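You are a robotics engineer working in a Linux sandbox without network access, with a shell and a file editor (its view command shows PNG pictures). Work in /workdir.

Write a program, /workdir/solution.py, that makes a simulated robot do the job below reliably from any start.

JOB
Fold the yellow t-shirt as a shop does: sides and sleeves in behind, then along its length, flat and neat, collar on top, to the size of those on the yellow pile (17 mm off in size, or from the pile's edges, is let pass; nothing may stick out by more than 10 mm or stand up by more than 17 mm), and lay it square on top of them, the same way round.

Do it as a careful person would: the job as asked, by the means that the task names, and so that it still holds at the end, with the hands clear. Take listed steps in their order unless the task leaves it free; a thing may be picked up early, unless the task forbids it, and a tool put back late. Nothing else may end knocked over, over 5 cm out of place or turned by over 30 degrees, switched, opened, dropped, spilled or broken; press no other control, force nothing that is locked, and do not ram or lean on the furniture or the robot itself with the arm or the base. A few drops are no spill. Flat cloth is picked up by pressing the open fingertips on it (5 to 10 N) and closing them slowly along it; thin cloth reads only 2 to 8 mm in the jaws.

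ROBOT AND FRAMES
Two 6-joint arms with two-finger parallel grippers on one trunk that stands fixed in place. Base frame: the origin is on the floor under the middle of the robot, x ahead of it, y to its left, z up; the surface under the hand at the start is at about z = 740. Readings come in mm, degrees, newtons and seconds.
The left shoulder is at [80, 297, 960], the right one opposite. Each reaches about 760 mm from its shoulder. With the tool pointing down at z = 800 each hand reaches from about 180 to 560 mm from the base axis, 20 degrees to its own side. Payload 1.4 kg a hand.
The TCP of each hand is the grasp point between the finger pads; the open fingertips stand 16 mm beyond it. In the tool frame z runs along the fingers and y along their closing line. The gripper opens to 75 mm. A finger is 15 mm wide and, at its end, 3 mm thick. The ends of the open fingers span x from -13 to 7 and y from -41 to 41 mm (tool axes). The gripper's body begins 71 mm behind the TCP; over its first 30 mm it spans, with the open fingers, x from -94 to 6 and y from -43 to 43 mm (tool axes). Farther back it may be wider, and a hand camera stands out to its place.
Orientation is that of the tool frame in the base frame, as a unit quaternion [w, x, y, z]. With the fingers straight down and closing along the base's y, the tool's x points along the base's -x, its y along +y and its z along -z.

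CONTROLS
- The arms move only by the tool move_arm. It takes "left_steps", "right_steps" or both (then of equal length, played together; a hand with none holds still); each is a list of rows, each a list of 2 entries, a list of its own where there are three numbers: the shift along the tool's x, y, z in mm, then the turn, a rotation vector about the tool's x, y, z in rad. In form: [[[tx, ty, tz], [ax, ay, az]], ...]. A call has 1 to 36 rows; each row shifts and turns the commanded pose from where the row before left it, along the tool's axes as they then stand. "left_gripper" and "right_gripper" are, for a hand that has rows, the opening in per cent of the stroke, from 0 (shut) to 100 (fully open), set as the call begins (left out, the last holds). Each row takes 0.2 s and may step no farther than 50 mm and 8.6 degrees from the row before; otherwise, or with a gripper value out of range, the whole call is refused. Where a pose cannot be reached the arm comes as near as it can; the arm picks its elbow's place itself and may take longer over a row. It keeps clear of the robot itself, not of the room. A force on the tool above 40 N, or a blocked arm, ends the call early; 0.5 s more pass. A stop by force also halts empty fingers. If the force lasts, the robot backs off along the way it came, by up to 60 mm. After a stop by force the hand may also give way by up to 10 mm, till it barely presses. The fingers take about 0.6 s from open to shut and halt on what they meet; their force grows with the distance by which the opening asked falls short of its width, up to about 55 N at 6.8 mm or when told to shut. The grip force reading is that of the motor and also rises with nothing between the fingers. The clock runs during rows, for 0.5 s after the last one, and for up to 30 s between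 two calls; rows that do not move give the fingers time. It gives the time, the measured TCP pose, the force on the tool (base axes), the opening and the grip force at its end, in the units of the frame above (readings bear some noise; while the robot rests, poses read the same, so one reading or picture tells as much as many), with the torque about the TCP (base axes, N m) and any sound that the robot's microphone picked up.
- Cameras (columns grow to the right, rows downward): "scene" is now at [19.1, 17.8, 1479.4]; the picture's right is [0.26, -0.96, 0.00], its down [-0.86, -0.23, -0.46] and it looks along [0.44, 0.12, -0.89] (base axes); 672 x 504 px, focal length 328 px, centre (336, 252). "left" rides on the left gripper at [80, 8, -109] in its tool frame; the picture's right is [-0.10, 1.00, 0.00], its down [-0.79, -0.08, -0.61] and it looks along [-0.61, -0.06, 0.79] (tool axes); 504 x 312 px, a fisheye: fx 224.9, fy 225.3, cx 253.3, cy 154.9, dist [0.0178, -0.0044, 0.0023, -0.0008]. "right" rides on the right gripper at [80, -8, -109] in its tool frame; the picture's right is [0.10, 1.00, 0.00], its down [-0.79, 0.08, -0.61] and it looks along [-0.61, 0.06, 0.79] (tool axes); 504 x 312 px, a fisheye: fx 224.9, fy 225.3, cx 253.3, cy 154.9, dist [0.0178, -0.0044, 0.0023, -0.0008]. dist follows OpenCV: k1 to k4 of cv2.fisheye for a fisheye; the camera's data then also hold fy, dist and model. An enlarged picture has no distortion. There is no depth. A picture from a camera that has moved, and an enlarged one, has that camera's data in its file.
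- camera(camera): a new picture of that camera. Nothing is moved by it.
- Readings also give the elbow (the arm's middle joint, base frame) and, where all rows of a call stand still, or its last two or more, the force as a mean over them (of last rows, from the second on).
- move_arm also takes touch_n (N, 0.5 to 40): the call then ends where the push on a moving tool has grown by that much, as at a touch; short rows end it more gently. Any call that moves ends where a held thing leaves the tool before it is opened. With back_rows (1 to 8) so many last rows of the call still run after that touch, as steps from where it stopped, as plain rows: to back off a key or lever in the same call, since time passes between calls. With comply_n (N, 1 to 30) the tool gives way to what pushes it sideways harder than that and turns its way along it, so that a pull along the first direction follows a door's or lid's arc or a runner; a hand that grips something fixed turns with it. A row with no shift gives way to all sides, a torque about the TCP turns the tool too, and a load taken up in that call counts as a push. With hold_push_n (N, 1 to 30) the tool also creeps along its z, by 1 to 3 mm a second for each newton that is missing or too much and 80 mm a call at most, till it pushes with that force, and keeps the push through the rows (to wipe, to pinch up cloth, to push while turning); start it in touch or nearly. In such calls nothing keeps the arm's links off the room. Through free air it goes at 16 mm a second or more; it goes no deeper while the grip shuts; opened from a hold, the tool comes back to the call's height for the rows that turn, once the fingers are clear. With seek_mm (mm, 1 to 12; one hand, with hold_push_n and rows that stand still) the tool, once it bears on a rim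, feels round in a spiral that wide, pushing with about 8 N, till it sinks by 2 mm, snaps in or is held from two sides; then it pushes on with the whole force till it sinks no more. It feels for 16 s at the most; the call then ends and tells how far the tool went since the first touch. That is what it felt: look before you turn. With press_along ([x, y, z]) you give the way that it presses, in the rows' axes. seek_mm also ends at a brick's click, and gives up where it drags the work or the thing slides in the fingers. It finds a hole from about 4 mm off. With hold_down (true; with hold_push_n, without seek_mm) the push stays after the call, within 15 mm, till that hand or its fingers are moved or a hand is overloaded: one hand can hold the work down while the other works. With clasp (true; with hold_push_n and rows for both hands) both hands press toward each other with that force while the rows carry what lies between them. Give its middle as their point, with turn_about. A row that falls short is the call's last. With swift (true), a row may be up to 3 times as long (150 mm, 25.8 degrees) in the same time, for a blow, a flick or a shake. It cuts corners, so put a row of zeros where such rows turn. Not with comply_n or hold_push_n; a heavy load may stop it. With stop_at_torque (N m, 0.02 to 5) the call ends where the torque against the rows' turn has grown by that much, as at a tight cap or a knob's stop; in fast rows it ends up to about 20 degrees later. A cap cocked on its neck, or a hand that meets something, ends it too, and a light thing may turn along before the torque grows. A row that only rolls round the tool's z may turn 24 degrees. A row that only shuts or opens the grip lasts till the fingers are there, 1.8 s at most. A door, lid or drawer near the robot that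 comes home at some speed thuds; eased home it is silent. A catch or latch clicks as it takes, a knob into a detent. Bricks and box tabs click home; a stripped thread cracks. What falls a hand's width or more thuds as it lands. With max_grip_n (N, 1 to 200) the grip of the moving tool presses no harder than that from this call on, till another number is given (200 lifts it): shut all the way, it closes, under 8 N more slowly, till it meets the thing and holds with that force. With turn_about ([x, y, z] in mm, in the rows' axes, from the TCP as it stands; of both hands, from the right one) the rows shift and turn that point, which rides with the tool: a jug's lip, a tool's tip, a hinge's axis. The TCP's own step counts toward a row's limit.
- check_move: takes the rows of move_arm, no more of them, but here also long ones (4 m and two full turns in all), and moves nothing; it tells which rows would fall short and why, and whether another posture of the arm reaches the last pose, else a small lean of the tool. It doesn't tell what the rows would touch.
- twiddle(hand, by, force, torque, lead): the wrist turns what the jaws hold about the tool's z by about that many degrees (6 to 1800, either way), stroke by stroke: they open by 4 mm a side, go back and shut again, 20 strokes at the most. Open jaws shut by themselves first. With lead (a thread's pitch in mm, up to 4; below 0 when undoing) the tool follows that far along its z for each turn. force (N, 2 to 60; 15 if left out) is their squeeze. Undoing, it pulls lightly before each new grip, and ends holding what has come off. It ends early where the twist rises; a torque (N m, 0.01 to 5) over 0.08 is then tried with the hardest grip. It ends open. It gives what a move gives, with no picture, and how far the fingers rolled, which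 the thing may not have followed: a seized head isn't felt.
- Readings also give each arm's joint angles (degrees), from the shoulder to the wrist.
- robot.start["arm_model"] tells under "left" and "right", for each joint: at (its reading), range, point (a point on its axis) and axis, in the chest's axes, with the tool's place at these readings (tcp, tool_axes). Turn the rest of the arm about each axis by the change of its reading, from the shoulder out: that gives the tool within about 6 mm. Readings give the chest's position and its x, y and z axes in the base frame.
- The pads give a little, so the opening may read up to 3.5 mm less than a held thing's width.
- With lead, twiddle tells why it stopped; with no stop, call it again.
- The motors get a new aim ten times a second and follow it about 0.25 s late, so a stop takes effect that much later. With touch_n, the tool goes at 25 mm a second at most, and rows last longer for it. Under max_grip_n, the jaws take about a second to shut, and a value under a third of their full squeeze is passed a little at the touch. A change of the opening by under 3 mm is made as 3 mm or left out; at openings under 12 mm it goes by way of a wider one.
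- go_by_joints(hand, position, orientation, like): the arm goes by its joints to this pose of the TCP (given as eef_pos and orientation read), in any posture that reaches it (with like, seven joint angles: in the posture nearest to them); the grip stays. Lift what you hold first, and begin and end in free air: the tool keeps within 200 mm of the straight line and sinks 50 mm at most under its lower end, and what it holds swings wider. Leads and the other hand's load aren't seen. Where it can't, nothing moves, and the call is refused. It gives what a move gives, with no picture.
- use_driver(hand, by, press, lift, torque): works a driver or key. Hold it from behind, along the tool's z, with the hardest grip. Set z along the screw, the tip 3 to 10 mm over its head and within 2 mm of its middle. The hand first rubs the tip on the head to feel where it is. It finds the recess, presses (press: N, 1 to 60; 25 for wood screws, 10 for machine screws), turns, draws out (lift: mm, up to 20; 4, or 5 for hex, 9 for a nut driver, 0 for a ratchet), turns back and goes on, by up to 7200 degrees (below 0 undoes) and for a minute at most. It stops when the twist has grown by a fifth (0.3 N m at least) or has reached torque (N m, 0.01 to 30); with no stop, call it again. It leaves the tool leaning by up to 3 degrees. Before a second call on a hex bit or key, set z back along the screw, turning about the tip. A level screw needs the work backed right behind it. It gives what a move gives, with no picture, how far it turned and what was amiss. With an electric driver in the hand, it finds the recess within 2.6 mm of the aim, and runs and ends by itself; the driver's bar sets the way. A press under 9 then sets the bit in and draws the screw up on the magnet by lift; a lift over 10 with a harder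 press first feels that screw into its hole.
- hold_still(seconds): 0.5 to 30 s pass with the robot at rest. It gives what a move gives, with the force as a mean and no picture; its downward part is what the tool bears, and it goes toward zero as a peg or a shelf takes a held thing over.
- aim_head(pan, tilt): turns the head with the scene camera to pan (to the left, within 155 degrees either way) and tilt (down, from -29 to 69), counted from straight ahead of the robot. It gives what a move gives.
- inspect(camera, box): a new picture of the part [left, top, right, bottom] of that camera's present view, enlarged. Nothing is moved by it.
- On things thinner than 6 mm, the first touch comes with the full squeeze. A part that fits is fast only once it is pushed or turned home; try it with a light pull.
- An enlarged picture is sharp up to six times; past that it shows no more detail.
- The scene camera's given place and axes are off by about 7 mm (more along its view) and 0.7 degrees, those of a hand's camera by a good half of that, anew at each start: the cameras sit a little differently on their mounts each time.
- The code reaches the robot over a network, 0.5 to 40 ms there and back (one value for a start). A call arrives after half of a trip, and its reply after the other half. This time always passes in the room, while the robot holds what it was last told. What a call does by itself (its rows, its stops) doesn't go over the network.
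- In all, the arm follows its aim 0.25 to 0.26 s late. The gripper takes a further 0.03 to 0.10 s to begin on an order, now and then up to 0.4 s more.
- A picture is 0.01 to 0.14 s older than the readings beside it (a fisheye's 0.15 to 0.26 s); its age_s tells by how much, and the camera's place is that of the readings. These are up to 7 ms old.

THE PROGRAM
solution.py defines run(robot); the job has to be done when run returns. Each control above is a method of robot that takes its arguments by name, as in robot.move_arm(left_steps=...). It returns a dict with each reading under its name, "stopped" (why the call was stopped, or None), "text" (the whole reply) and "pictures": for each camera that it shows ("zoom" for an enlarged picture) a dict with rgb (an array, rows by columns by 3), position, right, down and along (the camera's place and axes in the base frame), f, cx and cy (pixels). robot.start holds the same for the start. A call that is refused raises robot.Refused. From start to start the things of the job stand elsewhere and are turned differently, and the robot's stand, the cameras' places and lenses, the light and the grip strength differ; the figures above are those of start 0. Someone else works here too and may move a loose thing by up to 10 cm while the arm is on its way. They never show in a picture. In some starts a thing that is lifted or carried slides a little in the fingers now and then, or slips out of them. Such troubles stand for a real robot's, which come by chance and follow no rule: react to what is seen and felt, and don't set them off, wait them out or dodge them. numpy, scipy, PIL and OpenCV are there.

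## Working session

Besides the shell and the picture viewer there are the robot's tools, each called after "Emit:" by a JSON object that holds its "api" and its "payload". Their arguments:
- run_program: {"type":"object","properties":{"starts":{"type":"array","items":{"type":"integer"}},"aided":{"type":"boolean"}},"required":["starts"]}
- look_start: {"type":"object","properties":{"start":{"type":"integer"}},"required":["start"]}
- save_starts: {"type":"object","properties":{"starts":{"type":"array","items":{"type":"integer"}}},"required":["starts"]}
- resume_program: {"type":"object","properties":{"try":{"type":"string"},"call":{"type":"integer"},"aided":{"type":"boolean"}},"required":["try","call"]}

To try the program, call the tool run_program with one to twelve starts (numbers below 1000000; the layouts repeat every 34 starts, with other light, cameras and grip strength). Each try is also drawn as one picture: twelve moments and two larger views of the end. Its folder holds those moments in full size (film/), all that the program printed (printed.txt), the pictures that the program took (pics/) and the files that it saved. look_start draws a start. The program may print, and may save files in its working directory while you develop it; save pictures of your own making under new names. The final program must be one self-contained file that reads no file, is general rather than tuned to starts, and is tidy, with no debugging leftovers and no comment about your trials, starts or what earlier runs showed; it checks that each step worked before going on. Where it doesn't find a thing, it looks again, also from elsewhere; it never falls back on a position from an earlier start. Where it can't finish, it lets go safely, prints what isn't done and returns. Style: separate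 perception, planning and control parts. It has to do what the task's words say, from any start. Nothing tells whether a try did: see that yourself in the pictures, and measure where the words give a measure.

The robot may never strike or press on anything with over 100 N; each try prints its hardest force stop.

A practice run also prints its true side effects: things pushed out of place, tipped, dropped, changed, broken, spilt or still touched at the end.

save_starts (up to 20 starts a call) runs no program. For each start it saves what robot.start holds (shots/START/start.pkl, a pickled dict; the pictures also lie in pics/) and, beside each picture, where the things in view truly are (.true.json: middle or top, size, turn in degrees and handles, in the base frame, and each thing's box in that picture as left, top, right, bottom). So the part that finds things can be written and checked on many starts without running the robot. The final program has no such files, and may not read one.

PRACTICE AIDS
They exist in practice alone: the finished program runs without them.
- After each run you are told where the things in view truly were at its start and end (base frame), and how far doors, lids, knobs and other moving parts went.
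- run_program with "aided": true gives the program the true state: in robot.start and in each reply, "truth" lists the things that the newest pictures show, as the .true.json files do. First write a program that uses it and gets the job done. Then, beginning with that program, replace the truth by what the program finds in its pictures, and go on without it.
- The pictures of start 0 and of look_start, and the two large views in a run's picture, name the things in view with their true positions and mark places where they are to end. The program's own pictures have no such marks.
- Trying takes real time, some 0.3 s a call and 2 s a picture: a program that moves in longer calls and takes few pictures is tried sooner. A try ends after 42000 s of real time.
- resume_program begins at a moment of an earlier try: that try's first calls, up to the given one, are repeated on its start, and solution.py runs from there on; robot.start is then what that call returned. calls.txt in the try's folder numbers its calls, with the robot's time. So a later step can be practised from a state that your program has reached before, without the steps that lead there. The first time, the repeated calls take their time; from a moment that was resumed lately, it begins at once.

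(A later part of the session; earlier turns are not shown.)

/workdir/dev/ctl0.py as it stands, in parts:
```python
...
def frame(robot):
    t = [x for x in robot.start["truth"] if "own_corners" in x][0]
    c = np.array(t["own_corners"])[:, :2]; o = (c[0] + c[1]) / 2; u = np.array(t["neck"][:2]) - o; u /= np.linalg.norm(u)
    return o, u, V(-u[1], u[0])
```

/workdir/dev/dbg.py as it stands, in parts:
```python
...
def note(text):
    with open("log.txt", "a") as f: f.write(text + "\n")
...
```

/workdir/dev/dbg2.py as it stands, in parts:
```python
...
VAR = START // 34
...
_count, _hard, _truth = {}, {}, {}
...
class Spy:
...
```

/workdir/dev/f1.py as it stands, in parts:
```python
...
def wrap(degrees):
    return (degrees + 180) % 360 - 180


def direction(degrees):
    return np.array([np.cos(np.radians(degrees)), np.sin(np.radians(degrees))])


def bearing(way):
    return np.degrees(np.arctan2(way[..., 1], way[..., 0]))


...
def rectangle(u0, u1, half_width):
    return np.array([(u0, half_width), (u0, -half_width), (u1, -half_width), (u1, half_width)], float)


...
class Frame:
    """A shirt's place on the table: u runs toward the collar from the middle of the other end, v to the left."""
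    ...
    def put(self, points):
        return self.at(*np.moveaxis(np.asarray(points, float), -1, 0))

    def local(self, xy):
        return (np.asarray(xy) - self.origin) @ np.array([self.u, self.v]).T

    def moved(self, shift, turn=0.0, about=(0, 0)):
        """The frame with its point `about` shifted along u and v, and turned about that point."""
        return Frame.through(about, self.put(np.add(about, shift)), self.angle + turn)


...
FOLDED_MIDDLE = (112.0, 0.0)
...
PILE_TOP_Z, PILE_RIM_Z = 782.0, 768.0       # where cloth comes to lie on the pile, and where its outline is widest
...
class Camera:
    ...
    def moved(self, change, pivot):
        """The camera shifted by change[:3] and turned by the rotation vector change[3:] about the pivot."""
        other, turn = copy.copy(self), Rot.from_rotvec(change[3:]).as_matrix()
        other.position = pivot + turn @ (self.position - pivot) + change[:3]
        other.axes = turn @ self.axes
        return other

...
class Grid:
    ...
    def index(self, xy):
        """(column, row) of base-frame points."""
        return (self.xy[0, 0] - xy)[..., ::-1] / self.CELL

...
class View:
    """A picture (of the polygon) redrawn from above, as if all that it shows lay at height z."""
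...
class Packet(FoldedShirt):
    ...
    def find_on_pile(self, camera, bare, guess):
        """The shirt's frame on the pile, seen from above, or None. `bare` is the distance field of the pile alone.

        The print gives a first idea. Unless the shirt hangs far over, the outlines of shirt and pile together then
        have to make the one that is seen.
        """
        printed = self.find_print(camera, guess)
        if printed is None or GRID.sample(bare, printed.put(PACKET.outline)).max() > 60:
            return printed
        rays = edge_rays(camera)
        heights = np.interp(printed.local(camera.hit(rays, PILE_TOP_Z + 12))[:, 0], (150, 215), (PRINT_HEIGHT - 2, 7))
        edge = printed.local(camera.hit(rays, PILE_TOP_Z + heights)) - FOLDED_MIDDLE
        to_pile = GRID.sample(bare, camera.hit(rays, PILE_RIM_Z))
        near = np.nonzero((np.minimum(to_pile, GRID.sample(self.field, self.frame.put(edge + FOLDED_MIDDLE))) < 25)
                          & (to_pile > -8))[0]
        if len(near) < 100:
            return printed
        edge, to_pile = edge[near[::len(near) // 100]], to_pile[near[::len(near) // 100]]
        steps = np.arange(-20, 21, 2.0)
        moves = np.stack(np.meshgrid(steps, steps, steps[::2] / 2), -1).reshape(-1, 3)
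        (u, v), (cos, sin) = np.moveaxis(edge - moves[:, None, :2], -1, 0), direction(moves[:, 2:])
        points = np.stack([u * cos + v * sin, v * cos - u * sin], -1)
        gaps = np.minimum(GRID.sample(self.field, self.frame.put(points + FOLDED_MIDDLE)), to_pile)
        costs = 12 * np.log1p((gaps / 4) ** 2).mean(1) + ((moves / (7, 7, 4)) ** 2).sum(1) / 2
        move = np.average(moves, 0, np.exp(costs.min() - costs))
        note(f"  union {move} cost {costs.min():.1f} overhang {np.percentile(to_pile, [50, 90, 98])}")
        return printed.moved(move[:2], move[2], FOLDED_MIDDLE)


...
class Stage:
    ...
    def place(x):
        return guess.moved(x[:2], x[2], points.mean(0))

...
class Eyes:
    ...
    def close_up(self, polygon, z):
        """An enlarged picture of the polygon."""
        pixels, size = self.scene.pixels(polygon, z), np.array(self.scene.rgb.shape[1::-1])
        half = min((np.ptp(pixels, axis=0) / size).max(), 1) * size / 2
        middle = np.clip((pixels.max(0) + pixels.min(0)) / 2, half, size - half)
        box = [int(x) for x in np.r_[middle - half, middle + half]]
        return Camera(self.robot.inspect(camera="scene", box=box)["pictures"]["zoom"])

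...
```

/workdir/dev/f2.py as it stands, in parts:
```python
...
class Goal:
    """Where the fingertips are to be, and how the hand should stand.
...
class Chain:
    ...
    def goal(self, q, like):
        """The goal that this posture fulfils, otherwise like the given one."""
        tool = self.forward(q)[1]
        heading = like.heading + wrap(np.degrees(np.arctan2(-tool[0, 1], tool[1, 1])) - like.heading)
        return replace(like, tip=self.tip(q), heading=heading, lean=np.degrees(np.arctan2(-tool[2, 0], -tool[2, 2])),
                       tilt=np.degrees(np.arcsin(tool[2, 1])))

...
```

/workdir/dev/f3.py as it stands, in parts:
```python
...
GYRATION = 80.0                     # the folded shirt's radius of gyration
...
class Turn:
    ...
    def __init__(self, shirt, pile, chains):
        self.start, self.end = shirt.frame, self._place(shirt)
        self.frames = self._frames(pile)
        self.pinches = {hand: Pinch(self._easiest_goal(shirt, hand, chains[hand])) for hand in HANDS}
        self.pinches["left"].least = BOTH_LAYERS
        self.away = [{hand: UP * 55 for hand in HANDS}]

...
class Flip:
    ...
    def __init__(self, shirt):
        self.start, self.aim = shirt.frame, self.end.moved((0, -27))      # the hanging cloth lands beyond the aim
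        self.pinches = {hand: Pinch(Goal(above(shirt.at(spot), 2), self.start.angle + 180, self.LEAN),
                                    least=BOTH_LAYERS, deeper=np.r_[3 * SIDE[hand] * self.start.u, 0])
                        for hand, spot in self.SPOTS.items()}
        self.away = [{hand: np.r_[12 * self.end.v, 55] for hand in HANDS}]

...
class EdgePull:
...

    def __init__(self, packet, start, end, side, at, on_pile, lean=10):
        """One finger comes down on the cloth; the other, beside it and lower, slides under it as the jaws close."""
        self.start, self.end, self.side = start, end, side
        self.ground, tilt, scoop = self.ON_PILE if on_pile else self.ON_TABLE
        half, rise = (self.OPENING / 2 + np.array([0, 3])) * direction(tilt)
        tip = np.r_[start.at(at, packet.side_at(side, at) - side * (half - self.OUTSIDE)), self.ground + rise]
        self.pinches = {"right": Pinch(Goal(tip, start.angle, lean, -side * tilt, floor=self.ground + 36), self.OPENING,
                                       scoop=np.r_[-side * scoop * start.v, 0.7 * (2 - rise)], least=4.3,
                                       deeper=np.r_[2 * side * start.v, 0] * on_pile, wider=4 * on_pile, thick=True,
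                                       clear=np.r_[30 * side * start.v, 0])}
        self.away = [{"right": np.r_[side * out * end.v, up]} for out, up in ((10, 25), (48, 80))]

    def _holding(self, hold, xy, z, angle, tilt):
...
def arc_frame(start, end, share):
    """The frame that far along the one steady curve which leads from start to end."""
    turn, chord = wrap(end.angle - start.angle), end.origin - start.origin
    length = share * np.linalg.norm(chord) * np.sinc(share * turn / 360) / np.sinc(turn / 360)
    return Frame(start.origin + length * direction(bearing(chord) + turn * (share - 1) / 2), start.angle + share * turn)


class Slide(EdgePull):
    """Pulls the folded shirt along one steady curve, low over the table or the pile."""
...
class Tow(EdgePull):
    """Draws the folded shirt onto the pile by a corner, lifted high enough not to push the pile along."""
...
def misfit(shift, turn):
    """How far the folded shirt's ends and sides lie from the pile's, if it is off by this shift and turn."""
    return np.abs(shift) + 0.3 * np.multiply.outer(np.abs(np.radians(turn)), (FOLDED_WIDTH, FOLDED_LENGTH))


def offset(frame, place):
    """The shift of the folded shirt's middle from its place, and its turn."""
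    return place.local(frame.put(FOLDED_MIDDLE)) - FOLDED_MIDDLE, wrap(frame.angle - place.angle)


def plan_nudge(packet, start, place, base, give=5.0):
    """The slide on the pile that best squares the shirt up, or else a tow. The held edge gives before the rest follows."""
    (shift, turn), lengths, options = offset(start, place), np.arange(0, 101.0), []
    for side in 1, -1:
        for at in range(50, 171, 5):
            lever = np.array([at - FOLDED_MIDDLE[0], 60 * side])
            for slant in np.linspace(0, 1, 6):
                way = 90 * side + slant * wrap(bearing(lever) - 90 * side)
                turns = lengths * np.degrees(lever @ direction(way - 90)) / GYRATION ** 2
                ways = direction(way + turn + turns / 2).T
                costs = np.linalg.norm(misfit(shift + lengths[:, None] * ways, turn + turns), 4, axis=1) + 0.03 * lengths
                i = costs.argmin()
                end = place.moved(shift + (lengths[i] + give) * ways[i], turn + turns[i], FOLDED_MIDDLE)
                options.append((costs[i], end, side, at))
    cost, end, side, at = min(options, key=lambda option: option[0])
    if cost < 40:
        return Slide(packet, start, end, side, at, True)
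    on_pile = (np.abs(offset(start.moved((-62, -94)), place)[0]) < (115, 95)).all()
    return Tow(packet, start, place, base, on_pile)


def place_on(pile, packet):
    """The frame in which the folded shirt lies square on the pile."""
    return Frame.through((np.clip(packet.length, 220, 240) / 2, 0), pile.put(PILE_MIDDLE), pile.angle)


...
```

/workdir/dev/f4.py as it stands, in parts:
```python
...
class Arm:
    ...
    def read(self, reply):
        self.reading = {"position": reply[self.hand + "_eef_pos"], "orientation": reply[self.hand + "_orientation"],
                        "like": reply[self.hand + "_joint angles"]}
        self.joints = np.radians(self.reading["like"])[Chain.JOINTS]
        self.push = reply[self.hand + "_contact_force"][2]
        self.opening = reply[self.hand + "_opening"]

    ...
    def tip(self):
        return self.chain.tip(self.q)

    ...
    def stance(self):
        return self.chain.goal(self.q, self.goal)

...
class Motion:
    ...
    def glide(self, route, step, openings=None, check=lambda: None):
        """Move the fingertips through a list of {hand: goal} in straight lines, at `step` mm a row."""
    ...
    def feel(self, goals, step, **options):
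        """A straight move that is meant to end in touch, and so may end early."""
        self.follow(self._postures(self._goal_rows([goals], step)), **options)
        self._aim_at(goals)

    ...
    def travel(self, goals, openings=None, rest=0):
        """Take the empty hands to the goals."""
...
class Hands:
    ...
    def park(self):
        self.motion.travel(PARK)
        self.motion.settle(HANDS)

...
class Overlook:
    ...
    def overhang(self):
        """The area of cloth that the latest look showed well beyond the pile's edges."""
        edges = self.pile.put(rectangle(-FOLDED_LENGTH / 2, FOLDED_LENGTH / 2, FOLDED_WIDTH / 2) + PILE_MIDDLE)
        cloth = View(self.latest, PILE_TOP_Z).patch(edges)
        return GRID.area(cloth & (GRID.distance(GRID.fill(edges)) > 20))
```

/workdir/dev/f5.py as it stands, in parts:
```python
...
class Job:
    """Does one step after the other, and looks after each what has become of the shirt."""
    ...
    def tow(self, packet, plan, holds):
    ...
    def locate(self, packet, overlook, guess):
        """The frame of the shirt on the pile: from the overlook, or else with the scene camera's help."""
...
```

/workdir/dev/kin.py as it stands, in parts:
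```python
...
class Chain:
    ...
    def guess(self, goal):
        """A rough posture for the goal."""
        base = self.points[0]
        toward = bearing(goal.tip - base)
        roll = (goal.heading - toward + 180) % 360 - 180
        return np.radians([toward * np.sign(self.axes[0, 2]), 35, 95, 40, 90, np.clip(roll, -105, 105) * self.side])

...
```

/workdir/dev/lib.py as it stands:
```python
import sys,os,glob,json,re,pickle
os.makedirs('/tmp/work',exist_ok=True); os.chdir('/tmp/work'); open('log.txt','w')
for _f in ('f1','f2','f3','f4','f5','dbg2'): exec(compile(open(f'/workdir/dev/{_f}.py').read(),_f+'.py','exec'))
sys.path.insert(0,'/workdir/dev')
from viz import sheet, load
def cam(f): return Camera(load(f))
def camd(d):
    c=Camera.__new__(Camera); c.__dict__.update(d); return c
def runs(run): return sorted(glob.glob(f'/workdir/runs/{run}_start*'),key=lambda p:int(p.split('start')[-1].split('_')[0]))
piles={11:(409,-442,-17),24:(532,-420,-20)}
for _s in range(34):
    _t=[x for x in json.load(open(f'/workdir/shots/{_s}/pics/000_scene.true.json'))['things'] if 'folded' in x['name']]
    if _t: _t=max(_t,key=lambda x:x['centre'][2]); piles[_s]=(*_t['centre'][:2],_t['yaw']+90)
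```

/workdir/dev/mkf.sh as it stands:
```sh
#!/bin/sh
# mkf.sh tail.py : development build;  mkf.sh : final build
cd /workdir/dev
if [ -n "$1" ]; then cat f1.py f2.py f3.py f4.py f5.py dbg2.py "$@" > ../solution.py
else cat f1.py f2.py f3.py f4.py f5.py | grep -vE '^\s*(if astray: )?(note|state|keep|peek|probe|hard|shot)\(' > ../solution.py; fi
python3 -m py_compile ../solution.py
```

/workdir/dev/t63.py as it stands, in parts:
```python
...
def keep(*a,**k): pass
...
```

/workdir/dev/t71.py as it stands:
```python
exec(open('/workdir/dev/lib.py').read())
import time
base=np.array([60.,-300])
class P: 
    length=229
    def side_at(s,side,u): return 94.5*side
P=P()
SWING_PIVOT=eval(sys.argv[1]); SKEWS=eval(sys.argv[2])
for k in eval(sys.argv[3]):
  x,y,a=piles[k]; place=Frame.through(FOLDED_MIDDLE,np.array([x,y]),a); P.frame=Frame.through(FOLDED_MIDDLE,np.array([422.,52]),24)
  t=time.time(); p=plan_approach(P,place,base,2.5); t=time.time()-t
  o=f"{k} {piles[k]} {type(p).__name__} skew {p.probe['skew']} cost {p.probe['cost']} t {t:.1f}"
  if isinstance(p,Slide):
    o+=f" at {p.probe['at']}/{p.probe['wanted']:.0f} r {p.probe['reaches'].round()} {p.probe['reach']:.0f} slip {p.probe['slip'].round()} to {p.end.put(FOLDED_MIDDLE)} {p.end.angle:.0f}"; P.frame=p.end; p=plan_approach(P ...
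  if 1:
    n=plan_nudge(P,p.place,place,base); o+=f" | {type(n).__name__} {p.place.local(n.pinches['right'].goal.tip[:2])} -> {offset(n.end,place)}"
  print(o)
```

```bash
cd /workdir/dev; for i in 1 2 3 4 5; do cp f$i.py f${i}_036.py; done
python3 - <<'EOF'
import re
def sub(f,a,b):
    s=open(f).read(); assert s.count(a)==1,(f,a,s.count(a)); open(f,'w').write(s.replace(a,b))
sub('f1.py','''        The print gives a first idea. Unless the shirt hangs far over, the outlines of shirt and pile together then
        have to make the one that is seen.
''','''        The print gives a first idea, though creases falsify its angle. Unless the shirt hangs far over, the outlines
        of shirt and pile together then have to make the one that is seen.
''')
sub('f1.py',"moves = np.stack(np.meshgrid(steps, steps, steps[::2] / 2), -1).reshape(-1, 3)","moves = np.stack(np.meshgrid(steps, steps, steps), -1).reshape(-1, 3)")
sub('f1.py',"        costs = 12 * np.log1p((gaps / 4) ** 2).mean(1) + ((moves / (7, 7, 4)) ** 2).sum(1) / 2\n",
"        doubts = np.c_[moves / (6, 6, 10), wrap(moves[:, 2] + printed.angle - guess.angle) / 8]\n        costs = 12 * np.log1p((gaps / 5) ** 2).mean(1) + (doubts ** 2).sum(1) / 2\n")
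sub('f3.py','''    def __init__(self, packet, start, end, side, at, on_pile, lean=10):
        super().__init__(packet, start, end, side, at, on_pile, lean)
        self.lift, self.tilt, self.step = (10, 10, 10) if on_pile else (21, 18, 24)

    def route(self, hold):
        grip, z = self.start.local(hold.xy), hold.stance.tip[2] + self.lift
        count = int(np.linalg.norm(self.end.put(grip) - hold.xy) / self.step) + 1
        frames = [arc_frame(self.start, self.end, share) for share in np.linspace(0, 1, count + 1)]
''','''    def __init__(self, packet, start, end, side, at, on_pile, lean=10):
        super().__init__(packet, start, end, side, at, on_pile, lean)
        self.lift, self.tilt, self.step, self.give = (10, 10, 10, (8, 0.1)) if on_pile else (21, 18, 24, (0, 0))

    def route(self, hold):
        """The hand goes farther than the shirt has to: the held edge gives by some mm and by a share of the way."""
        grip, z = self.start.local(hold.xy), hold.stance.tip[2] + self.lift
        length = max(np.linalg.norm(self.end.put(grip) - hold.xy), 3)
        last = 1 + self.give[0] / length + self.give[1]
        count = int(last * length / self.step) + 1
        frames = [arc_frame(self.start, self.end, share) for share in np.linspace(0, last, count + 1)]
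''')
sub('f3.py','''def plan_nudge(packet, start, place, base, give=5.0):
    """The slide on the pile that best squares the shirt up, or else a tow. The held edge gives before the rest follows."""
    (shift, turn), lengths, options = offset(start, place), np.arange(0, 101.0), []
    for side in 1, -1:
        for at in range(50, 171, 5):
            lever = np.array([at - FOLDED_MIDDLE[0], 60 * side])
''','''def plan_nudge(packet, start, place, base):
    """The slide on the pile that best squares the shirt up, or else a tow. Long pulls near the collar would crease it."""
    (shift, turn), lengths, options = offset(start, place), np.arange(2, 101.0), []
    for side in 1, -1:
        for at in range(50, 171, 5):
            lever = np.array([at - FOLDED_MIDDLE[0], 60 * side])
            risks = lengths * np.interp(at, (120, 170), (0.03, 0.1 - 0.05 * side))
''')
sub('f3.py',"4, axis=1) + 0.03 * lengths","4, axis=1) + risks")
sub('f3.py',"shift + (lengths[i] + give) * ways[i]","shift + lengths[i] * ways[i]")
sub('f3.py',"np.abs(shift) + 0.3 * np.multiply","np.abs(shift) + 0.38 * np.multiply")
EOF
(python3 t71.py "(240,0)" "{0:0,8:1.5,13:2.5,18:4.5}" "range(34)" > /tmp/o1.txt &  python3 t71.py "(240,0)" "{0:0,6:2.5,12:5.5,18:10}" "range(34)" > /tmp/o2.txt; wait); paste -d'\n' <(cut -c1-150 /tmp/o1.txt) <(cut -c1-150 /tmp/o2.txt)
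```

```text
0 (367.0, -370.0, 20.0) Slide skew 0 cost 0.3 t 2.0 at 88.0/88 r [477. 450.] 450 slip [-24. -18. -13.  -9.  -6.  -3.] to [488.4 -86.1] 45 | Tow {'skew
0 (367.0, -370.0, 20.0) Slide skew 0 cost 0.3 t 1.4 at 88.0/88 r [477. 450.] 450 slip [-24. -18. -13.  -9.  -6.  -3.] to [488.4 -86.1] 45 | Tow {'skew
1 (373.0, -417.0, 1.0) Slide skew 0 cost 0.3 t 2.0 at 119.3/119 r [555. 496.] 496 slip [-24. -18. -13.  -9.  -6.  -3.] to [ 580.2 -188.1] 26 | Tow {'s
1 (373.0, -417.0, 1.0) Slide skew 0 cost 0.3 t 1.4 at 119.3/119 r [555. 496.] 496 slip [-24. -18. -13.  -9.  -6.  -3.] to [ 580.2 -188.1] 26 | Tow {'s
2 (404.0, -302.0, -13.0) Slide skew 0 cost 1.5 t 2.0 at 132.5/132 r [614. 540.] 540 slip [ -2. -10. -20. -27. -31. -30.] to [602.1 -87.5] 32 | Tow {'s
2 (404.0, -302.0, -13.0) Slide skew 0 cost 1.5 t 1.4 at 132.5/132 r [614. 540.] 540 slip [ -2. -10. -20. -27. -31. -30.] to [602.1 -87.5] 32 | Tow {'s
3 (370.0, -378.0, 6.0) Slide skew 0 cost 0.3 t 2.0 at 116.9/117 r [543. 485.] 485 slip [-24. -18. -13.  -9.  -6.  -3.] to [ 556.4 -131.9] 31 | Tow {'s
3 (370.0, -378.0, 6.0) Slide skew 0 cost 0.3 t 1.3 at 116.9/117 r [543. 485.] 485 slip [-24. -18. -13.  -9.  -6.  -3.] to [ 556.4 -131.9] 31 | Tow {'s
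4 (422.0, -376.0, 16.0) Slide skew 0 cost 0.3 t 2.1 at 112.5/112 r [562. 513.] 513 slip [-24. -18. -13.  -9.  -6.  -3.] to [ 562.9 -101.3] 41 | Tow {'
4 (422.0, -376.0, 16.0) Slide skew 0 cost 0.3 t 1.3 at 112.5/112 r [562. 513.] 513 slip [-24. -18. -13.  -9.  -6.  -3.] to [ 562.9 -101.3] 41 | Tow {'
5 (370.0, -526.0, -18.0) Slide skew 0 cost 0.4 t 2.1 at 130.9/131 r [592. 517.] 517 slip [  9.   0.  -6. -11. -14. -15.] to [ 622.1 -348. ] 2 | Tow {'
5 (370.0, -526.0, -18.0) Slide skew 0 cost 0.4 t 1.4 at 130.9/131 r [592. 517.] 517 slip [  9.   0.  -6. -11. -14. -15.] to [ 622.1 -348. ] 2 | Tow {'
6 (324.0, -461.0, 28.0) Tow skew 0 cost 0.3 t 2.0 | Slide [50.  78.6] -> (array([-1.4,  1.4]), 0.0)
6 (324.0, -461.0, 28.0) Tow skew 0 cost 0.3 t 1.4 | Slide [50.  78.6] -> (array([-1.4,  1.4]), 0.0)
7 (309.0, -401.0, -27.0) Slide skew 0 cost 0.3 t 2.1 at 135.5/136 r [563. 479.] 479 slip [-24. -18. -13.  -9.  -6.  -3.] to [ 599.4 -296.1] -2 | Tow {
7 (309.0, -401.0, -27.0) Slide skew 0 cost 0.3 t 1.4 at 135.5/136 r [563. 479.] 479 slip [-24. -18. -13.  -9.  -6.  -3.] to [ 599.4 -296.1] -2 | Tow {
8 (395.0, -349.0, 0.0) Slide skew 0 cost 0.3 t 2.0 at 133.6/134 r [604. 527.] 527 slip [-24. -18. -13.  -9.  -6.  -3.] to [ 606.1 -123.7] 25 | Tow {'s
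8 (395.0, -349.0, 0.0) Slide skew 0 cost 0.3 t 1.4 at 133.6/134 r [604. 527.] 527 slip [-24. -18. -13.  -9.  -6.  -3.] to [ 606.1 -123.7] 25 | Tow {'s
9 (368.0, -305.0, 12.0) Slide skew 0 cost 0.3 t 2.1 at 119.2/119 r [552. 489.] 489 slip [-24. -18. -13.  -9.  -6.  -3.] to [527.7 -40.8] 37 | Tow {'sk
9 (368.0, -305.0, 12.0) Slide skew 0 cost 0.3 t 1.4 at 119.2/119 r [552. 489.] 489 slip [-24. -18. -13.  -9.  -6.  -3.] to [527.7 -40.8] 37 | Tow {'sk
10 (317.0, -292.0, 30.0) Tow skew 0 cost -1.0 t 1.4 | Slide [ 50.  -78.6] -> (array([-1.4, -1.4]), 0.0)
10 (317.0, -292.0, 30.0) Tow skew 0 cost -1.0 t 0.7 | Slide [ 50.  -78.6] -> (array([-1.4, -1.4]), 0.0)
11 (409, -442, -17) Slide skew 0 cost 0.7 t 2.1 at 137.9/138 r [625. 541.] 541 slip [  4.  -1.  -6. -12. -18. -21.] to [ 651.3 -254.8] 8 | Tow {'skew'
11 (409, -442, -17) Slide skew 0 cost 0.7 t 1.4 at 137.9/138 r [625. 541.] 541 slip [  4.  -1.  -6. -12. -18. -21.] to [ 651.3 -254.8] 8 | Tow {'skew'
12 (365.0, -348.0, -20.0) Slide skew 0 cost 0.4 t 2.1 at 152.6/153 r [607. 504.] 504 slip [  9.   0.  -6. -11. -14. -15.] to [ 623.1 -178.9] 0 | Tow {
12 (365.0, -348.0, -20.0) Slide skew 0 cost 0.4 t 1.4 at 152.6/153 r [607. 504.] 504 slip [  9.   0.  -6. -11. -14. -15.] to [ 623.1 -178.9] 0 | Tow {
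13 (319.0, -362.0, -2.0) Slide skew 0 cost 0.3 t 2.1 at 119.3/119 r [518. 453.] 453 slip [-24. -18. -13.  -9.  -6.  -3.] to [ 537.9 -144.2] 23 | Tow {
13 (319.0, -362.0, -2.0) Slide skew 0 cost 0.3 t 1.4 at 119.3/119 r [518. 453.] 453 slip [-24. -18. -13.  -9.  -6.  -3.] to [ 537.9 -144.2] 23 | Tow {
14 (275.0, -351.0, 3.0) Slide skew 0 cost 0.3 t 2.0 at 101.0/101 r [450. 403.] 403 slip [-24. -18. -13.  -9.  -6.  -3.] to [ 474.1 -115. ] 28 | Tow {'
14 (275.0, -351.0, 3.0) Slide skew 0 cost 0.3 t 1.4 at 101.0/101 r [450. 403.] 403 slip [-24. -18. -13.  -9.  -6.  -3.] to [ 474.1 -115. ] 28 | Tow {'
15 (363.0, -464.0, 18.0) Slide skew 0 cost 0.3 t 2.1 at 86.7/87 r [457. 437.] 437 slip [-24. -18. -13.  -9.  -6.  -3.] to [ 494.2 -184.5] 43 | Tow {'s
15 (363.0, -464.0, 18.0) Slide skew 0 cost 0.3 t 1.4 at 86.7/87 r [457. 437.] 437 slip [-24. -18. -13.  -9.  -6.  -3.] to [ 494.2 -184.5] 43 | Tow {'s
16 (479.0, -476.0, 14.0) Slide skew 0 cost 0.4 t 2.1 at 114.9/115 r [575. 526.] 526 slip [  9.   0.  -6. -11. -14. -15.] to [ 598.4 -191.4] 34 | Tow {
16 (479.0, -476.0, 14.0) Slide skew 0 cost 0.4 t 1.4 at 114.9/115 r [575. 526.] 526 slip [  9.   0.  -6. -11. -14. -15.] to [ 598.4 -191.4] 34 | Tow {
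17 (371.0, -486.0, 28.0) Slide skew 0 cost 0.3 t 2.3 at 62.7/63 r [408. 411.] 411 slip [-24. -18. -13.  -9.  -6.  -3.] to [ 451.7 -188. ] 53 | Tow {'s
17 (371.0, -486.0, 28.0) Slide skew 0 cost 0.3 t 1.4 at 62.7/63 r [408. 411.] 411 slip [-24. -18. -13.  -9.  -6.  -3.] to [ 451.7 -188. ] 53 | Tow {'s
18 (396.0, -285.0, 4.0) Slide skew 0 cost 0.4 t 2.2 at 153.8/154 r [613. 510.] 510 slip [  9.   0.  -6. -11. -14. -15.] to [563.  -25.5] 24 | Tow {'sk
18 (396.0, -285.0, 4.0) Slide skew 0 cost 0.4 t 1.4 at 153.8/154 r [613. 510.] 510 slip [  9.   0.  -6. -11. -14. -15.] to [563.  -25.5] 24 | Tow {'sk
19 (380.0, -452.0, -28.0) Slide skew 0 cost 0.6 t 2.2 at 148.9/149 r [625. 525.] 525 slip [  8.   4.  -1.  -6. -12. -17.] to [ 654.6 -329.6] -13 | Tow
19 (380.0, -452.0, -28.0) Slide skew 0 cost 0.6 t 1.4 at 148.9/149 r [625. 525.] 525 slip [  8.   4.  -1.  -6. -12. -17.] to [ 654.6 -329.6] -13 | Tow
20 (526.0, -349.0, -16.0) Slide skew 18 cost 9.3 t 3.0 at 124.7/125 r [642. 584.] 590 slip [ 21.   4. -13. -28. -35. -34.] to [ 634.4 -103.7] 42 | Tow
20 (526.0, -349.0, -16.0) Slide skew 12 cost 14.5 t 2.9 at 126.7/127 r [655. 596.] 597 slip [ 16.   2. -14. -30. -39. -39.] to [ 648.9 -110.6] 41 | To
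21 (310.0, -425.0, -20.0) Slide skew 0 cost 0.3 t 2.2 at 128.8/129 r [548. 474.] 474 slip [-24. -18. -13.  -9.  -6.  -3.] to [ 585.5 -285.5] 5 | Tow {
21 (310.0, -425.0, -20.0) Slide skew 0 cost 0.3 t 1.4 at 128.8/129 r [548. 474.] 474 slip [-24. -18. -13.  -9.  -6.  -3.] to [ 585.5 -285.5] 5 | Tow {
22 (328.0, -383.0, 3.0) Slide skew 0 cost 0.3 t 2.3 at 111.8/112 r [504. 450.] 450 slip [-24. -18. -13.  -9.  -6.  -3.] to [ 527.1 -147. ] 28 | Tow {'
22 (328.0, -383.0, 3.0) Slide skew 0 cost 0.3 t 1.4 at 111.8/112 r [504. 450.] 450 slip [-24. -18. -13.  -9.  -6.  -3.] to [ 527.1 -147. ] 28 | Tow {'
23 (363.0, -329.0, 2.0) Slide skew 0 cost 0.3 t 2.3 at 128.9/129 r [570. 496.] 496 slip [-24. -18. -13.  -9.  -6.  -3.] to [566.2 -96.5] 27 | Tow {'sk
23 (363.0, -329.0, 2.0) Slide skew 0 cost 0.3 t 1.4 at 128.9/129 r [570. 496.] 496 slip [-24. -18. -13.  -9.  -6.  -3.] to [566.2 -96.5] 27 | Tow {'sk
24 (532, -420, -20) Slide skew 18 cost 10.2 t 3.1 at 120.9/121 r [643. 592.] 603 slip [ 21.   4. -13. -28. -35. -34.] to [ 657.3 -182.8] 38 | Tow {'sk
24 (532, -420, -20) Slide skew 18 cost 15.7 t 3.3 at 120.9/121 r [643. 592.] 603 slip [ 21.   4. -13. -28. -35. -34.] to [ 657.3 -182.8] 38 | Tow {'sk
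25 (354.0, -352.0, -14.0) Slide skew 0 cost 0.3 t 2.2 at 138.8/139 r [594. 507.] 507 slip [-24. -18. -13.  -9.  -6.  -3.] to [ 613.4 -184.5] 11 | Tow 
25 (354.0, -352.0, -14.0) Slide skew 0 cost 0.3 t 1.4 at 138.8/139 r [594. 507.] 507 slip [-24. -18. -13.  -9.  -6.  -3.] to [ 613.4 -184.5] 11 | Tow 
26 (308.0, -332.0, 14.0) Tow skew 0 cost -0.2 t 1.4 | Slide [ 50.  -78.6] -> (array([-1.4, -1.4]), 0.0)
26 (308.0, -332.0, 14.0) Tow skew 0 cost -0.2 t 0.7 | Slide [ 50.  -78.6] -> (array([-1.4, -1.4]), 0.0)
27 (406.0, -446.0, 0.0) Slide skew 0 cost 0.3 t 2.1 at 122.4/122 r [591. 531.] 531 slip [-24. -18. -13.  -9.  -6.  -3.] to [ 617.1 -220.7] 25 | Tow {'
27 (406.0, -446.0, 0.0) Slide skew 0 cost 0.3 t 1.4 at 122.4/122 r [591. 531.] 531 slip [-24. -18. -13.  -9.  -6.  -3.] to [ 617.1 -220.7] 25 | Tow {'
28 (313.0, -513.0, 6.0) Slide skew 0 cost 0.3 t 2.1 at 96.0/96 r [455. 426.] 426 slip [-24. -18. -13.  -9.  -6.  -3.] to [ 499.4 -266.9] 31 | Tow {'sk
28 (313.0, -513.0, 6.0) Slide skew 0 cost 0.3 t 1.5 at 96.0/96 r [455. 426.] 426 slip [-24. -18. -13.  -9.  -6.  -3.] to [ 499.4 -266.9] 31 | Tow {'sk
29 (337.0, -453.0, -1.0) Slide skew 0 cost 0.3 t 2.1 at 112.6/113 r [515. 464.] 464 slip [-24. -18. -13.  -9.  -6.  -3.] to [ 552.  -231.5] 24 | Tow {
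29 (337.0, -453.0, -1.0) Slide skew 0 cost 0.3 t 1.4 at 112.6/113 r [515. 464.] 464 slip [-24. -18. -13.  -9.  -6.  -3.] to [ 552.  -231.5] 24 | Tow {
30 (484.0, -344.0, -20.0) Slide skew 13 cost 6.4 t 2.9 at 136.4/136 r [639. 560.] 560 slip [ 26.   8. -11. -27. -35. -35.] to [ 634.5 -116.9] 28 | Tow
30 (484.0, -344.0, -20.0) Slide skew 0 cost 7.8 t 3.0 at 160.0/205 r [662. 562.] 562 slip [ 29.  32.  27.  15.  -2. -21.] to [ 707.3 -205.3] -30 | Tow
31 (364.0, -472.0, 26.0) Slide skew 0 cost 0.3 t 2.2 at 66.2/66 r [412. 412.] 412 slip [-24. -18. -13.  -9.  -6.  -3.] to [ 455. -177.] 51 | Tow {'ske
31 (364.0, -472.0, 26.0) Slide skew 0 cost 0.3 t 1.4 at 66.2/66 r [412. 412.] 412 slip [-24. -18. -13.  -9.  -6.  -3.] to [ 455. -177.] 51 | Tow {'ske
32 (452.0, -307.0, -12.0) Slide skew 8 cost 4.0 t 2.9 at 128.3/128 r [638. 574.] 574 slip [ -6. -11. -17. -23. -28. -30.] to [619.2 -75.4] 41 | Tow {'
32 (452.0, -307.0, -12.0) Slide skew 0 cost 4.8 t 2.1 at 160.0/188 r [631. 524.] 524 slip [ 34.  28.  19.   4. -13. -28.] to [ 645.4 -124.6] -12 | Tow
33 (321.0, -425.0, -24.0) Slide skew 0 cost 0.3 t 2.1 at 133.0/133 r [571. 491.] 491 slip [-24. -18. -13.  -9.  -6.  -3.] to [ 605.5 -305.1] 1 | Tow {
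33 (321.0, -425.0, -24.0) Slide skew 0 cost 0.3 t 1.4 at 133.0/133 r [571. 491.] 491 slip [-24. -18. -13.  -9.  -6.  -3.] to [ 605.5 -305.1] 1 | Tow {
```

```bash
cd /workdir/dev; python3 - <<'EOF'
import re
s=open('f3.py').read()
a=s.index('def plan_nudge('); b=s.index('def place_on(')
s=s[:a]+'''def possible_pulls():
    """Pulls on the pile: at which side and where, how they shift and turn the shirt, and the risk that they crease it."""
    lengths = np.r_[2:31:2, 34:101:4]
    side, at, slant, length = np.reshape(np.meshgrid((1, -1), range(50, 171, 10), np.linspace(0, 1, 5), lengths), (4, -1))
    lever = np.c_[at - FOLDED_MIDDLE[0], 60 * side]
    way = 90 * side + slant * wrap(bearing(lever) - 90 * side)
    turn = length * np.degrees((lever * direction(way - 90).T).sum(1)) / GYRATION ** 2
    risk = length * (0.03 + np.interp(at, (120, 170), (0, 1)) * np.where(side > 0, 0.02, 0.12))
    return side, at, (length * direction(way + turn / 2)).T, turn, risk


def plan_nudge(packet, start, place, base):
    """The slide on the pile that best squares the shirt up, alone or with a second one; or else a tow."""
    (shift, turn), (sides, ats, shifts, turns, risks) = offset(start, place), possible_pulls()
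    left_over = Frame(shift, turn).put(shifts), turn + turns
    costs = np.linalg.norm(misfit(*left_over), 4, axis=1) + risks

    def outlook(i):
        then = np.linalg.norm(misfit(left_over[0][i] + shifts, left_over[1][i] + turns), 4, axis=1) + risks
        return min(costs[i], 3 + 0.3 * costs[i] + 0.7 * (then.min() + risks[i]))

    if costs.min() < 40:
        i = min(np.argsort(costs)[:300], key=outlook)
        return Slide(packet, start, start.moved(shifts[i], turns[i], FOLDED_MIDDLE), int(sides[i]), ats[i], True)
    on_pile = (np.abs(offset(start.moved((-62, -94)), place)[0]) < (115, 95)).all()
    return Tow(packet, start, place, base, on_pile)


'''+s[b:]
open('f3.py','w').write(s)
EOF
cat > t81.py <<'EOF'
exec(open('/workdir/dev/lib.py').read())
class P: 
    length=229
    def side_at(s,side,u): return 94.5*side
P=P(); place=Frame((300,-400),10)
for x in [(-25,-50,22),(3,-9,11),(-9,-1,14),(-8,-5,14),(-3,-9,12),(-10,-43,17),(0,-39,18),(-6,-24,7),(4,21,1),(-18,-7,4),(15,5,0),(-15,0,0),(0,0,10),(0,0,-10),(2,-16,2),(-7,14,-3),(6,9,-5),(-19,34,19),(-13,14,3)]:
    f=place.moved(x[:2],x[2],FOLDED_MIDDLE); o=f"{x}"; t=time.time()
    for k in range(4):
        if misfit(*offset(f,place)).max()<=13.5: break
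        p=plan_nudge(P,f,place,np.array([60,-300.])); s,tn=offset(p.end,place)
        o+=f" | {type(p).__name__} {p.side} at {f.local(p.pinches['right'].goal.tip[:2])[0]:.0f} len {np.linalg.norm(offset(p.end,f)[0]):.0f} -> {s.round()} {tn:.0f} m{misfit(s,tn).max():.0f}"; f=p.end
    print(o,f"{time.time()-t:.2f}s")
EOF
python3 t81.py; ls ../runs | grep -E "^03[0-6]_start" | sed 's/.*start//' | awk '{c[$1%34]++} END{for(i=0;i<34;i++) printf "%d:%d ",i,c[i]; print ""}'
```

```text
(-25, -50, 22) | Slide 1 at 50 len 38 -> [-33. -13.] 1 m34 | Slide 1 at 170 len 38 -> [-7. 15.] 1 m16 | Slide -1 at 140 len 16 -> [-1. -0.] -0 m1 0.15s
(3, -9, 11) | Slide 1 at 50 len 16 -> [1. 7.] 2 m10 0.05s
(-9, -1, 14) | Slide 1 at 50 len 20 -> [-12.  19.] 3 m23 | Slide -1 at 160 len 22 -> [-1. -0.] 0 m1 0.10s
(-8, -5, 14) | Slide 1 at 50 len 24 -> [-11.  19.] 1 m20 | Slide -1 at 150 len 22 -> [1. 0.] 1 m2 0.10s
(-3, -9, 12) | Slide 1 at 50 len 20 -> [-5. 11.] 1 m12 0.05s
(-10, -43, 17) | Slide 1 at 50 len 30 -> [-15. -13.] 0 m15 | Slide 1 at 170 len 20 -> [-1.  1.] 0 m2 0.10s
(0, -39, 18) | Slide 1 at 60 len 38 -> [-6. -1.] 0 m6 0.05s
(-6, -24, 7) | Slide 1 at 70 len 18 -> [-7. -6.] 0 m7 0.05s
(4, 21, 1) | Slide -1 at 100 len 22 -> [ 0. -1.] 1 m2 0.05s
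(-18, -7, 4) | Slide 1 at 170 len 24 -> [-3. 11.] 4 m17 | Slide -1 at 160 len 12 -> [-0. -0.] -0 m0 0.10s
(15, 5, 0) | Slide -1 at 60 len 14 -> [ 6. -6.] 0 m6 0.05s
(-15, 0, 0) | Slide 1 at 160 len 12 -> [-8.  9.] 0 m9 0.06s
(0, 0, 10) | Slide 1 at 50 len 12 -> [-1. 12.] 3 m17 | Slide -1 at 150 len 12 -> [1. 0.] 0 m1 0.10s
(0, 0, -10) | Slide -1 at 50 len 12 -> [ -1. -12.] -3 m17 | Slide 1 at 150 len 12 -> [ 1. -0.] -0 m1 0.10s
(2, -16, 2) | Slide 1 at 90 len 16 -> [ 0. -0.] -0 m1 0.05s
(-7, 14, -3) | Slide -1 at 150 len 16 -> [1. 0.] -3 m5 0.05s
(6, 9, -5) | Slide -1 at 50 len 12 -> [ 3. -3.] 0 m3 0.05s
(-19, 34, 19) | Slide -1 at 170 len 46 -> [-3. -9.] 0 m9 0.05s
(-13, 14, 3) | Slide -1 at 170 len 20 -> [-2. -2.] 0 m3 0.05s
0:2 1:2 2:3 3:1 4:1 5:3 6:1 7:1 8:1 9:1 10:2 11:2 12:1 13:2 14:1 15:3 16:1 17:2 18:1 19:2 20:9 21:2 22:1 23:1 24:11 25:1 26:1 27:2 28:1 29:1 30:11 31:1 32:8 33:1 
```

```bash
cd /workdir/dev; sed -i 's/return min(costs\[i\], 3 + 0.3/return min(costs[i], 4.5 + 0.3/' f3.py; python3 t81.py | cut -c1-200 | head -13
cat > d4.py <<'EOF'


def _top_now(job, place, tag):
    job.eyes.close_up(place.put(rectangle(-60, 290, 170)), 800)
    t = _truth.get("shirt", {}); a = job.right
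    note(f"EXP {tag}: top {t.get('top_z', 782) - 782} centre {t.get('centre')}")

def _at(frame, u, v, z):
    return {"right": Goal(np.r_[frame.at(u, v), PILE_TOP_Z + z], frame.angle, 5, slack=0.3, floor=PILE_TOP_Z + 36)}

def _pat(job, frame, u, v):
    m = job.hands.motion
    m.glide([_at(frame, u, v, 55)], 28, {"right": 20.0})
    m.feel(_at(frame, u, v, 7), 16)
    a = job.right; tag = f"pat {u},{v} at {frame.local(a.tip[:2])} z {a.tip[2] - PILE_TOP_Z:.0f} F {a.push}"
    m.glide([_at(frame, u, v, 55)], 24)
    _top_now(job, frame, tag)

def _stroke(job, frame, a, b, z):
    m = job.hands.motion
    m.glide([_at(frame, *a, 55)], 28, {"right": 20.0})
    m.feel(_at(frame, *a, z), 16)
    tag = f"stroke {a} z {job.right.tip[2] - PILE_TOP_Z:.0f} F {job.right.push}"
    m.feel(_at(frame, *b, z), 14)
    tag += f" to {frame.local(job.right.tip[:2])} z {job.right.tip[2] - PILE_TOP_Z:.0f} F {job.right.push}"
    m.glide([_at(frame, *b, 55)], 24)
    _top_now(job, frame, tag)

_square_up = Job.square_up
def square_up(self, packet, overlook, guess):
    try:
        try:
            found = _square_up(self, packet, overlook, guess)
        except Setback as s:
            note(f"SETBACK {s}"); found = place_on(overlook.pile, packet)
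        note(f'OVERHANG {overlook.overhang():.0f}')
        _top_now(self, found, "before")
        self.hands.motion.travel(_at(found, 105, 62, 75), {"right": 20.0})
        for u, v in (105, 64), (45, 64), (160, 62), (150, -64), (95, -64), (40, -64):
            _pat(self, found, u, v)
        found = self.locate(packet, overlook, found)
        self.hands.motion.travel(_at(found, 105, 20, 75), {"right": 20.0})
        if VAR % 2:
            for side in 1, -1: _stroke(self, found, (110, 15 * side), (110, 78 * side), 17)
        else:
            for side in 1, -1: _stroke(self, found, (45, 55 * side), (165, 62 * side), 20)
        return self.locate(packet, overlook, found)
    finally:
        self.hands.park()
        place = place_on(overlook.pile, packet)
        keep("end", View(self.eyes.close_up(place.put(rectangle(-60, 290, 170)), 800), 800), place, [], z=800, u=(-60, 290), v=(-160, 160))
Job.square_up = square_up
_run = run
def run(robot):
    _run(Spy(robot))
EOF
sh mkf.sh d4.py; sed -n 1,200p fake2.py | cut -c1-160 | head -40; (time python3 fake2.py 2574) 2>&1 | tail; tail -50 /tmp/fake_start2574/log.txt | cut -c1-200
```

```text
(-25, -50, 22) | Slide 1 at 50 len 38 -> [-33. -13.] 1 m34 | Slide 1 at 170 len 38 -> [-7. 15.] 1 m16 | Slide -1 at 140 len 16 -> [-1. -0.] -0 m1 0.15s
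(3, -9, 11) | Slide 1 at 50 len 16 -> [1. 7.] 2 m10 0.04s
(-9, -1, 14) | Slide 1 at 50 len 20 -> [-12.  19.] 3 m23 | Slide -1 at 160 len 22 -> [-1. -0.] 0 m1 0.09s
(-8, -5, 14) | Slide 1 at 50 len 24 -> [-11.  19.] 1 m20 | Slide -1 at 150 len 22 -> [1. 0.] 1 m2 0.09s
(-3, -9, 12) | Slide 1 at 50 len 20 -> [-5. 11.] 1 m12 0.04s
(-10, -43, 17) | Slide 1 at 50 len 30 -> [-15. -13.] 0 m15 | Slide 1 at 170 len 20 -> [-1.  1.] 0 m2 0.09s
(0, -39, 18) | Slide 1 at 60 len 38 -> [-6. -1.] 0 m6 0.04s
(-6, -24, 7) | Slide 1 at 80 len 24 -> [-7. -0.] 0 m8 0.04s
(4, 21, 1) | Slide -1 at 100 len 22 -> [ 0. -1.] 1 m2 0.04s
(-18, -7, 4) | Slide 1 at 170 len 24 -> [-3. 11.] 4 m17 | Slide -1 at 160 len 12 -> [-0. -0.] -0 m0 0.09s
(15, 5, 0) | Slide -1 at 50 len 14 -> [ 5. -5.] 0 m5 0.05s
(-15, 0, 0) | Slide 1 at 160 len 12 -> [-8.  9.] 0 m9 0.05s
(0, 0, 10) | Slide 1 at 50 len 12 -> [-1. 12.] 3 m17 | Slide -1 at 150 len 12 -> [1. 0.] 0 m1 0.09s
"""dry run: perfect arms, drawn pictures, cloth that does what the plan expects"""
import sys,os,pickle,json,numpy as np
os.environ["FAKE"]="1"
os.makedirs('/tmp/fake_start'+sys.argv[1],exist_ok=True); os.chdir('/tmp/fake_start'+sys.argv[1]); open('log.txt','w')
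exec(compile(open('/workdir/solution.py').read(),'/workdir/solution.py','exec'))
sys.path.insert(0,'/workdir/dev')
from viz import load
s=int(sys.argv[1])%34
T=json.load(open(f'/workdir/shots/{s}/pics/000_scene.true.json'))['things']
P={11:(409,-442,-17),24:(532,-420,-20)}.get(s)
if P is None:
    t=max([x for x in T if 'folded' in x['name']],key=lambda x:x['centre'][2]); P=(*t['centre'][:2],t['yaw']+90)
class W:
    pile=Frame.through((114.5,0),np.array(P[:2]),P[2])
    c=np.array(T[0]['own_corners'])[:,:2]; hem=(c[0]+c[1])/2
    frame=Frame(hem,bearing(np.array(T[0]['neck'][:2])-hem)); stage=OPEN; up=False
_al=np.r_[direction(-10)*np.cos(np.radians(60)),-np.sin(np.radians(60))]; _ri=np.r_[direction(-100),0]
HEAD=dict(rgb=np.zeros((504,672,3),np.uint8),position=np.array([22.,5,1480]),right=_ri,down=np.cross(_al,_ri),along=_al,f=328.,cx=336.,cy=252.)
def draw(p):
    c=Camera(p); h,w=p['rgb'].shape[:2]; px=np.stack(np.meshgrid(np.arange(w),np.arange(h)),-1).reshape(-1,2); rays=c.local_rays(px)
    im=np.full((h*w,3),(150,140,130),np.uint8); Y=(225,190,50)
    def put(poly,z,col):
        m=cv2.GaussianBlur(GRID.fill(poly).astype(np.float32),(0,0),1); im[GRID.sample(m,c.hit(rays,z))>.5]=col
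    for z in (745,758,768): put(W.pile.put(PILE_OUTLINE),z,Y)
    z=W.stage.z+(42 if W.up else 0); put(W.frame.put(W.stage.outline),z,Y)
    if W.stage is PACKET:
        for a in ((40,60,40),(80,90,30),(110,140,15)): put(W.frame.put(rectangle(*a)),z+8,(120,130,60))
    return dict(p,rgb=im.reshape(h,w,3))
class R:
    class Refused(Exception): pass
    def __init__(self):
        self.start=pickle.load(open(f'/workdir/shots/{s}/start.pkl','rb')); self.r=dict(self.start); self.r['stopped']=None; self.r.pop('truth',None); self.n=0
        self.C={h:Chain(self.start,h) for h in HANDS}; self.q={h:self.C[h].zero.copy() for h in HANDS}; self.cmd={h:(self.C[h].tcp,self.C[h].tool) for h in HAND
    def aim_head(self,**k): return self.r
    def hold_still(self,**k): return self.r
    def go_by_joints(self,hand,position,orientation,like): json.dumps([position,orientation,like]); self.cmd[hand]=self.C[hand].forward(self.q[hand])[:2]; retur
    def camera(self,camera):
        if camera=='scene': return dict(self.r,pictures={'scene':draw(HEAD)})
        p=dict(self.start['pictures'][camera]); c=self.C[camera]; a,A=c.forward(self.q[camera])[:2]; M=A@c.tool.T
        p['position']=a+M@(np.array(p['position'])-c.tcp)
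/workdir/solution.py:1483: RuntimeWarning: invalid value encountered in divide
  keeps = (lead * way > 0) & (np.abs(np.abs(lead) / band - 1.1) < 0.5) & (len(postures) <= 4)
start 24 t 226.5 calls 139 cpu 34

real	0m25.046s
user	0m34.226s
sys	0m0.691s
  print [ 18.3 -22.5] -0.9 score 0.17
  finish off [11.2  8.4] pull 14
[laid] t=158.8 real=19 gap=532
    r tip=[ 436.3 -527.3  798. ] e=[-0.  0.  0.] h/l/t=-19/29/24 F=7 o=5.5
  WORLD (array([ -6.7, -49.3]), 12.543381002730541)
  steadied [ 0.2 -0.1 -0. ] [ 3.9 -0.1  0.2] n 3454
  print [-7.4 20.7] -6.5 score 0.98
  union [0.6 3.2 0.7] cost 13.6 overhang [21.4 50.5 61.4]
SURVEY (array([-14.9, -29.1]), 12.493473646921046) misfit [30.6 48.1]
NUDGE side 1 at [50.  78.1] by (array([ 2.3, 21.9]), -12.211163008725663)
[press 2 []] t=167.9 real=19 gap=518
    r tip=[ 458.8 -354.9  786.1] e=[ 0. -0.  0.] h/l/t=-8/10/-6 F=7 o=54.0
  landed {'right': (array([ -2.9, -21.8,  -3.3]), 5.5, 7)}
[laid] t=171.5 real=19 gap=513
    r tip=[ 483.7 -336.6  794.9] e=[-0. -0.  0.] h/l/t=-24/10/-10 F=7 o=5.5
  WORLD (array([-12. , -12.5]), 1.517635997955466)
  steadied [-0. -0.  0.] [ 0.  0. -0.] n 3454
  print [ 5.2 -7.3] 1.2 score 0.99
  union [ 4.6 -1.5 -0.1] cost 3.5 overhang [13.7 30.1 40.6]
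SURVEY (array([ -7.4, -15.9]), 1.3179562571214944) misfit [ 9.  17.9]
NUDGE side 1 at [140.   78.1] by (array([ 7.6, 16.3]), 0.0)
[press 2 []] t=180.8 real=20 gap=521
    r tip=[ 573.4 -365.7  786.9] e=[0.3 0.6 0.8] h/l/t=-19/10/-6 F=7 o=54.0
  landed {'right': (array([ -6.9, -20.1,  -2. ]), 5.5, 7)}
[laid] t=184.0 real=20 gap=520
    r tip=[ 585.4 -366.8  795.6] e=[-0.2 -0.2 -0.5] h/l/t=-19/13/-9 F=7 o=5.5
  WORLD (array([4.4, 7.7]), -0.15738746677749305)
  steadied [0. 0. 0.] [-0. -0.  0.] n 3454
  print [4.6 5.5] -1.2 score 0.99
  union [ 6.  -0.4  0.2] cost 2.4 overhang [13.1 46.9 50.8]
SURVEY (array([10.3,  5.8]), 0.2989526704785419) misfit [10.7  6.2]
OVERHANG 0
EXP before: top 0 centre None
EXP pat 105,64 at [104.9  64.6] z 7 F 7: top 0 centre None
EXP pat 45,64 at [45. 64.] z 7 F 7: top 0 centre None
EXP pat 160,62 at [160.  62.] z 7 F 7: top 0 centre None
EXP pat 150,-64 at [150. -64.] z 7 F 7: top 0 centre None
EXP pat 95,-64 at [ 95.  -63.7] z 7 F 7: top 0 centre None
EXP pat 40,-64 at [ 40.  -63.4] z 7 F 7: top 0 centre None
  steadied [-0. -0. -0.] [-0.  0. -0.] n 3454
  print [-6.   0.2] -0.3 score 0.99
  union [ 6.  -0.   0.4] cost 2.5 overhang [13.4 47.  53. ]
SURVEY (array([10.3,  6. ]), 0.4087539838366183) misfit [10.8  6.6]
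EXP stroke (110, 15) z 18 F 7 to [109.8  78. ] z 16 F 7: top 0 centre None
EXP stroke (110, -15) z 16 F 7 to [109.8 -78. ] z 17 F 7: top 0 centre None
  steadied [-0.  0.  0.] [-0. -0.  0.] n 3454
  print [-6.   0.2] -0.4 score 0.99
  union [ 6.  -0.3  0.3] cost 2.5 overhang [ 5.  46.2 51.2]
SURVEY (array([10.3,  5.9]), 0.33604946757878906) misfit [10.7  6.4]
  print [-10.5   1.1] -0.0 score 0.99
```

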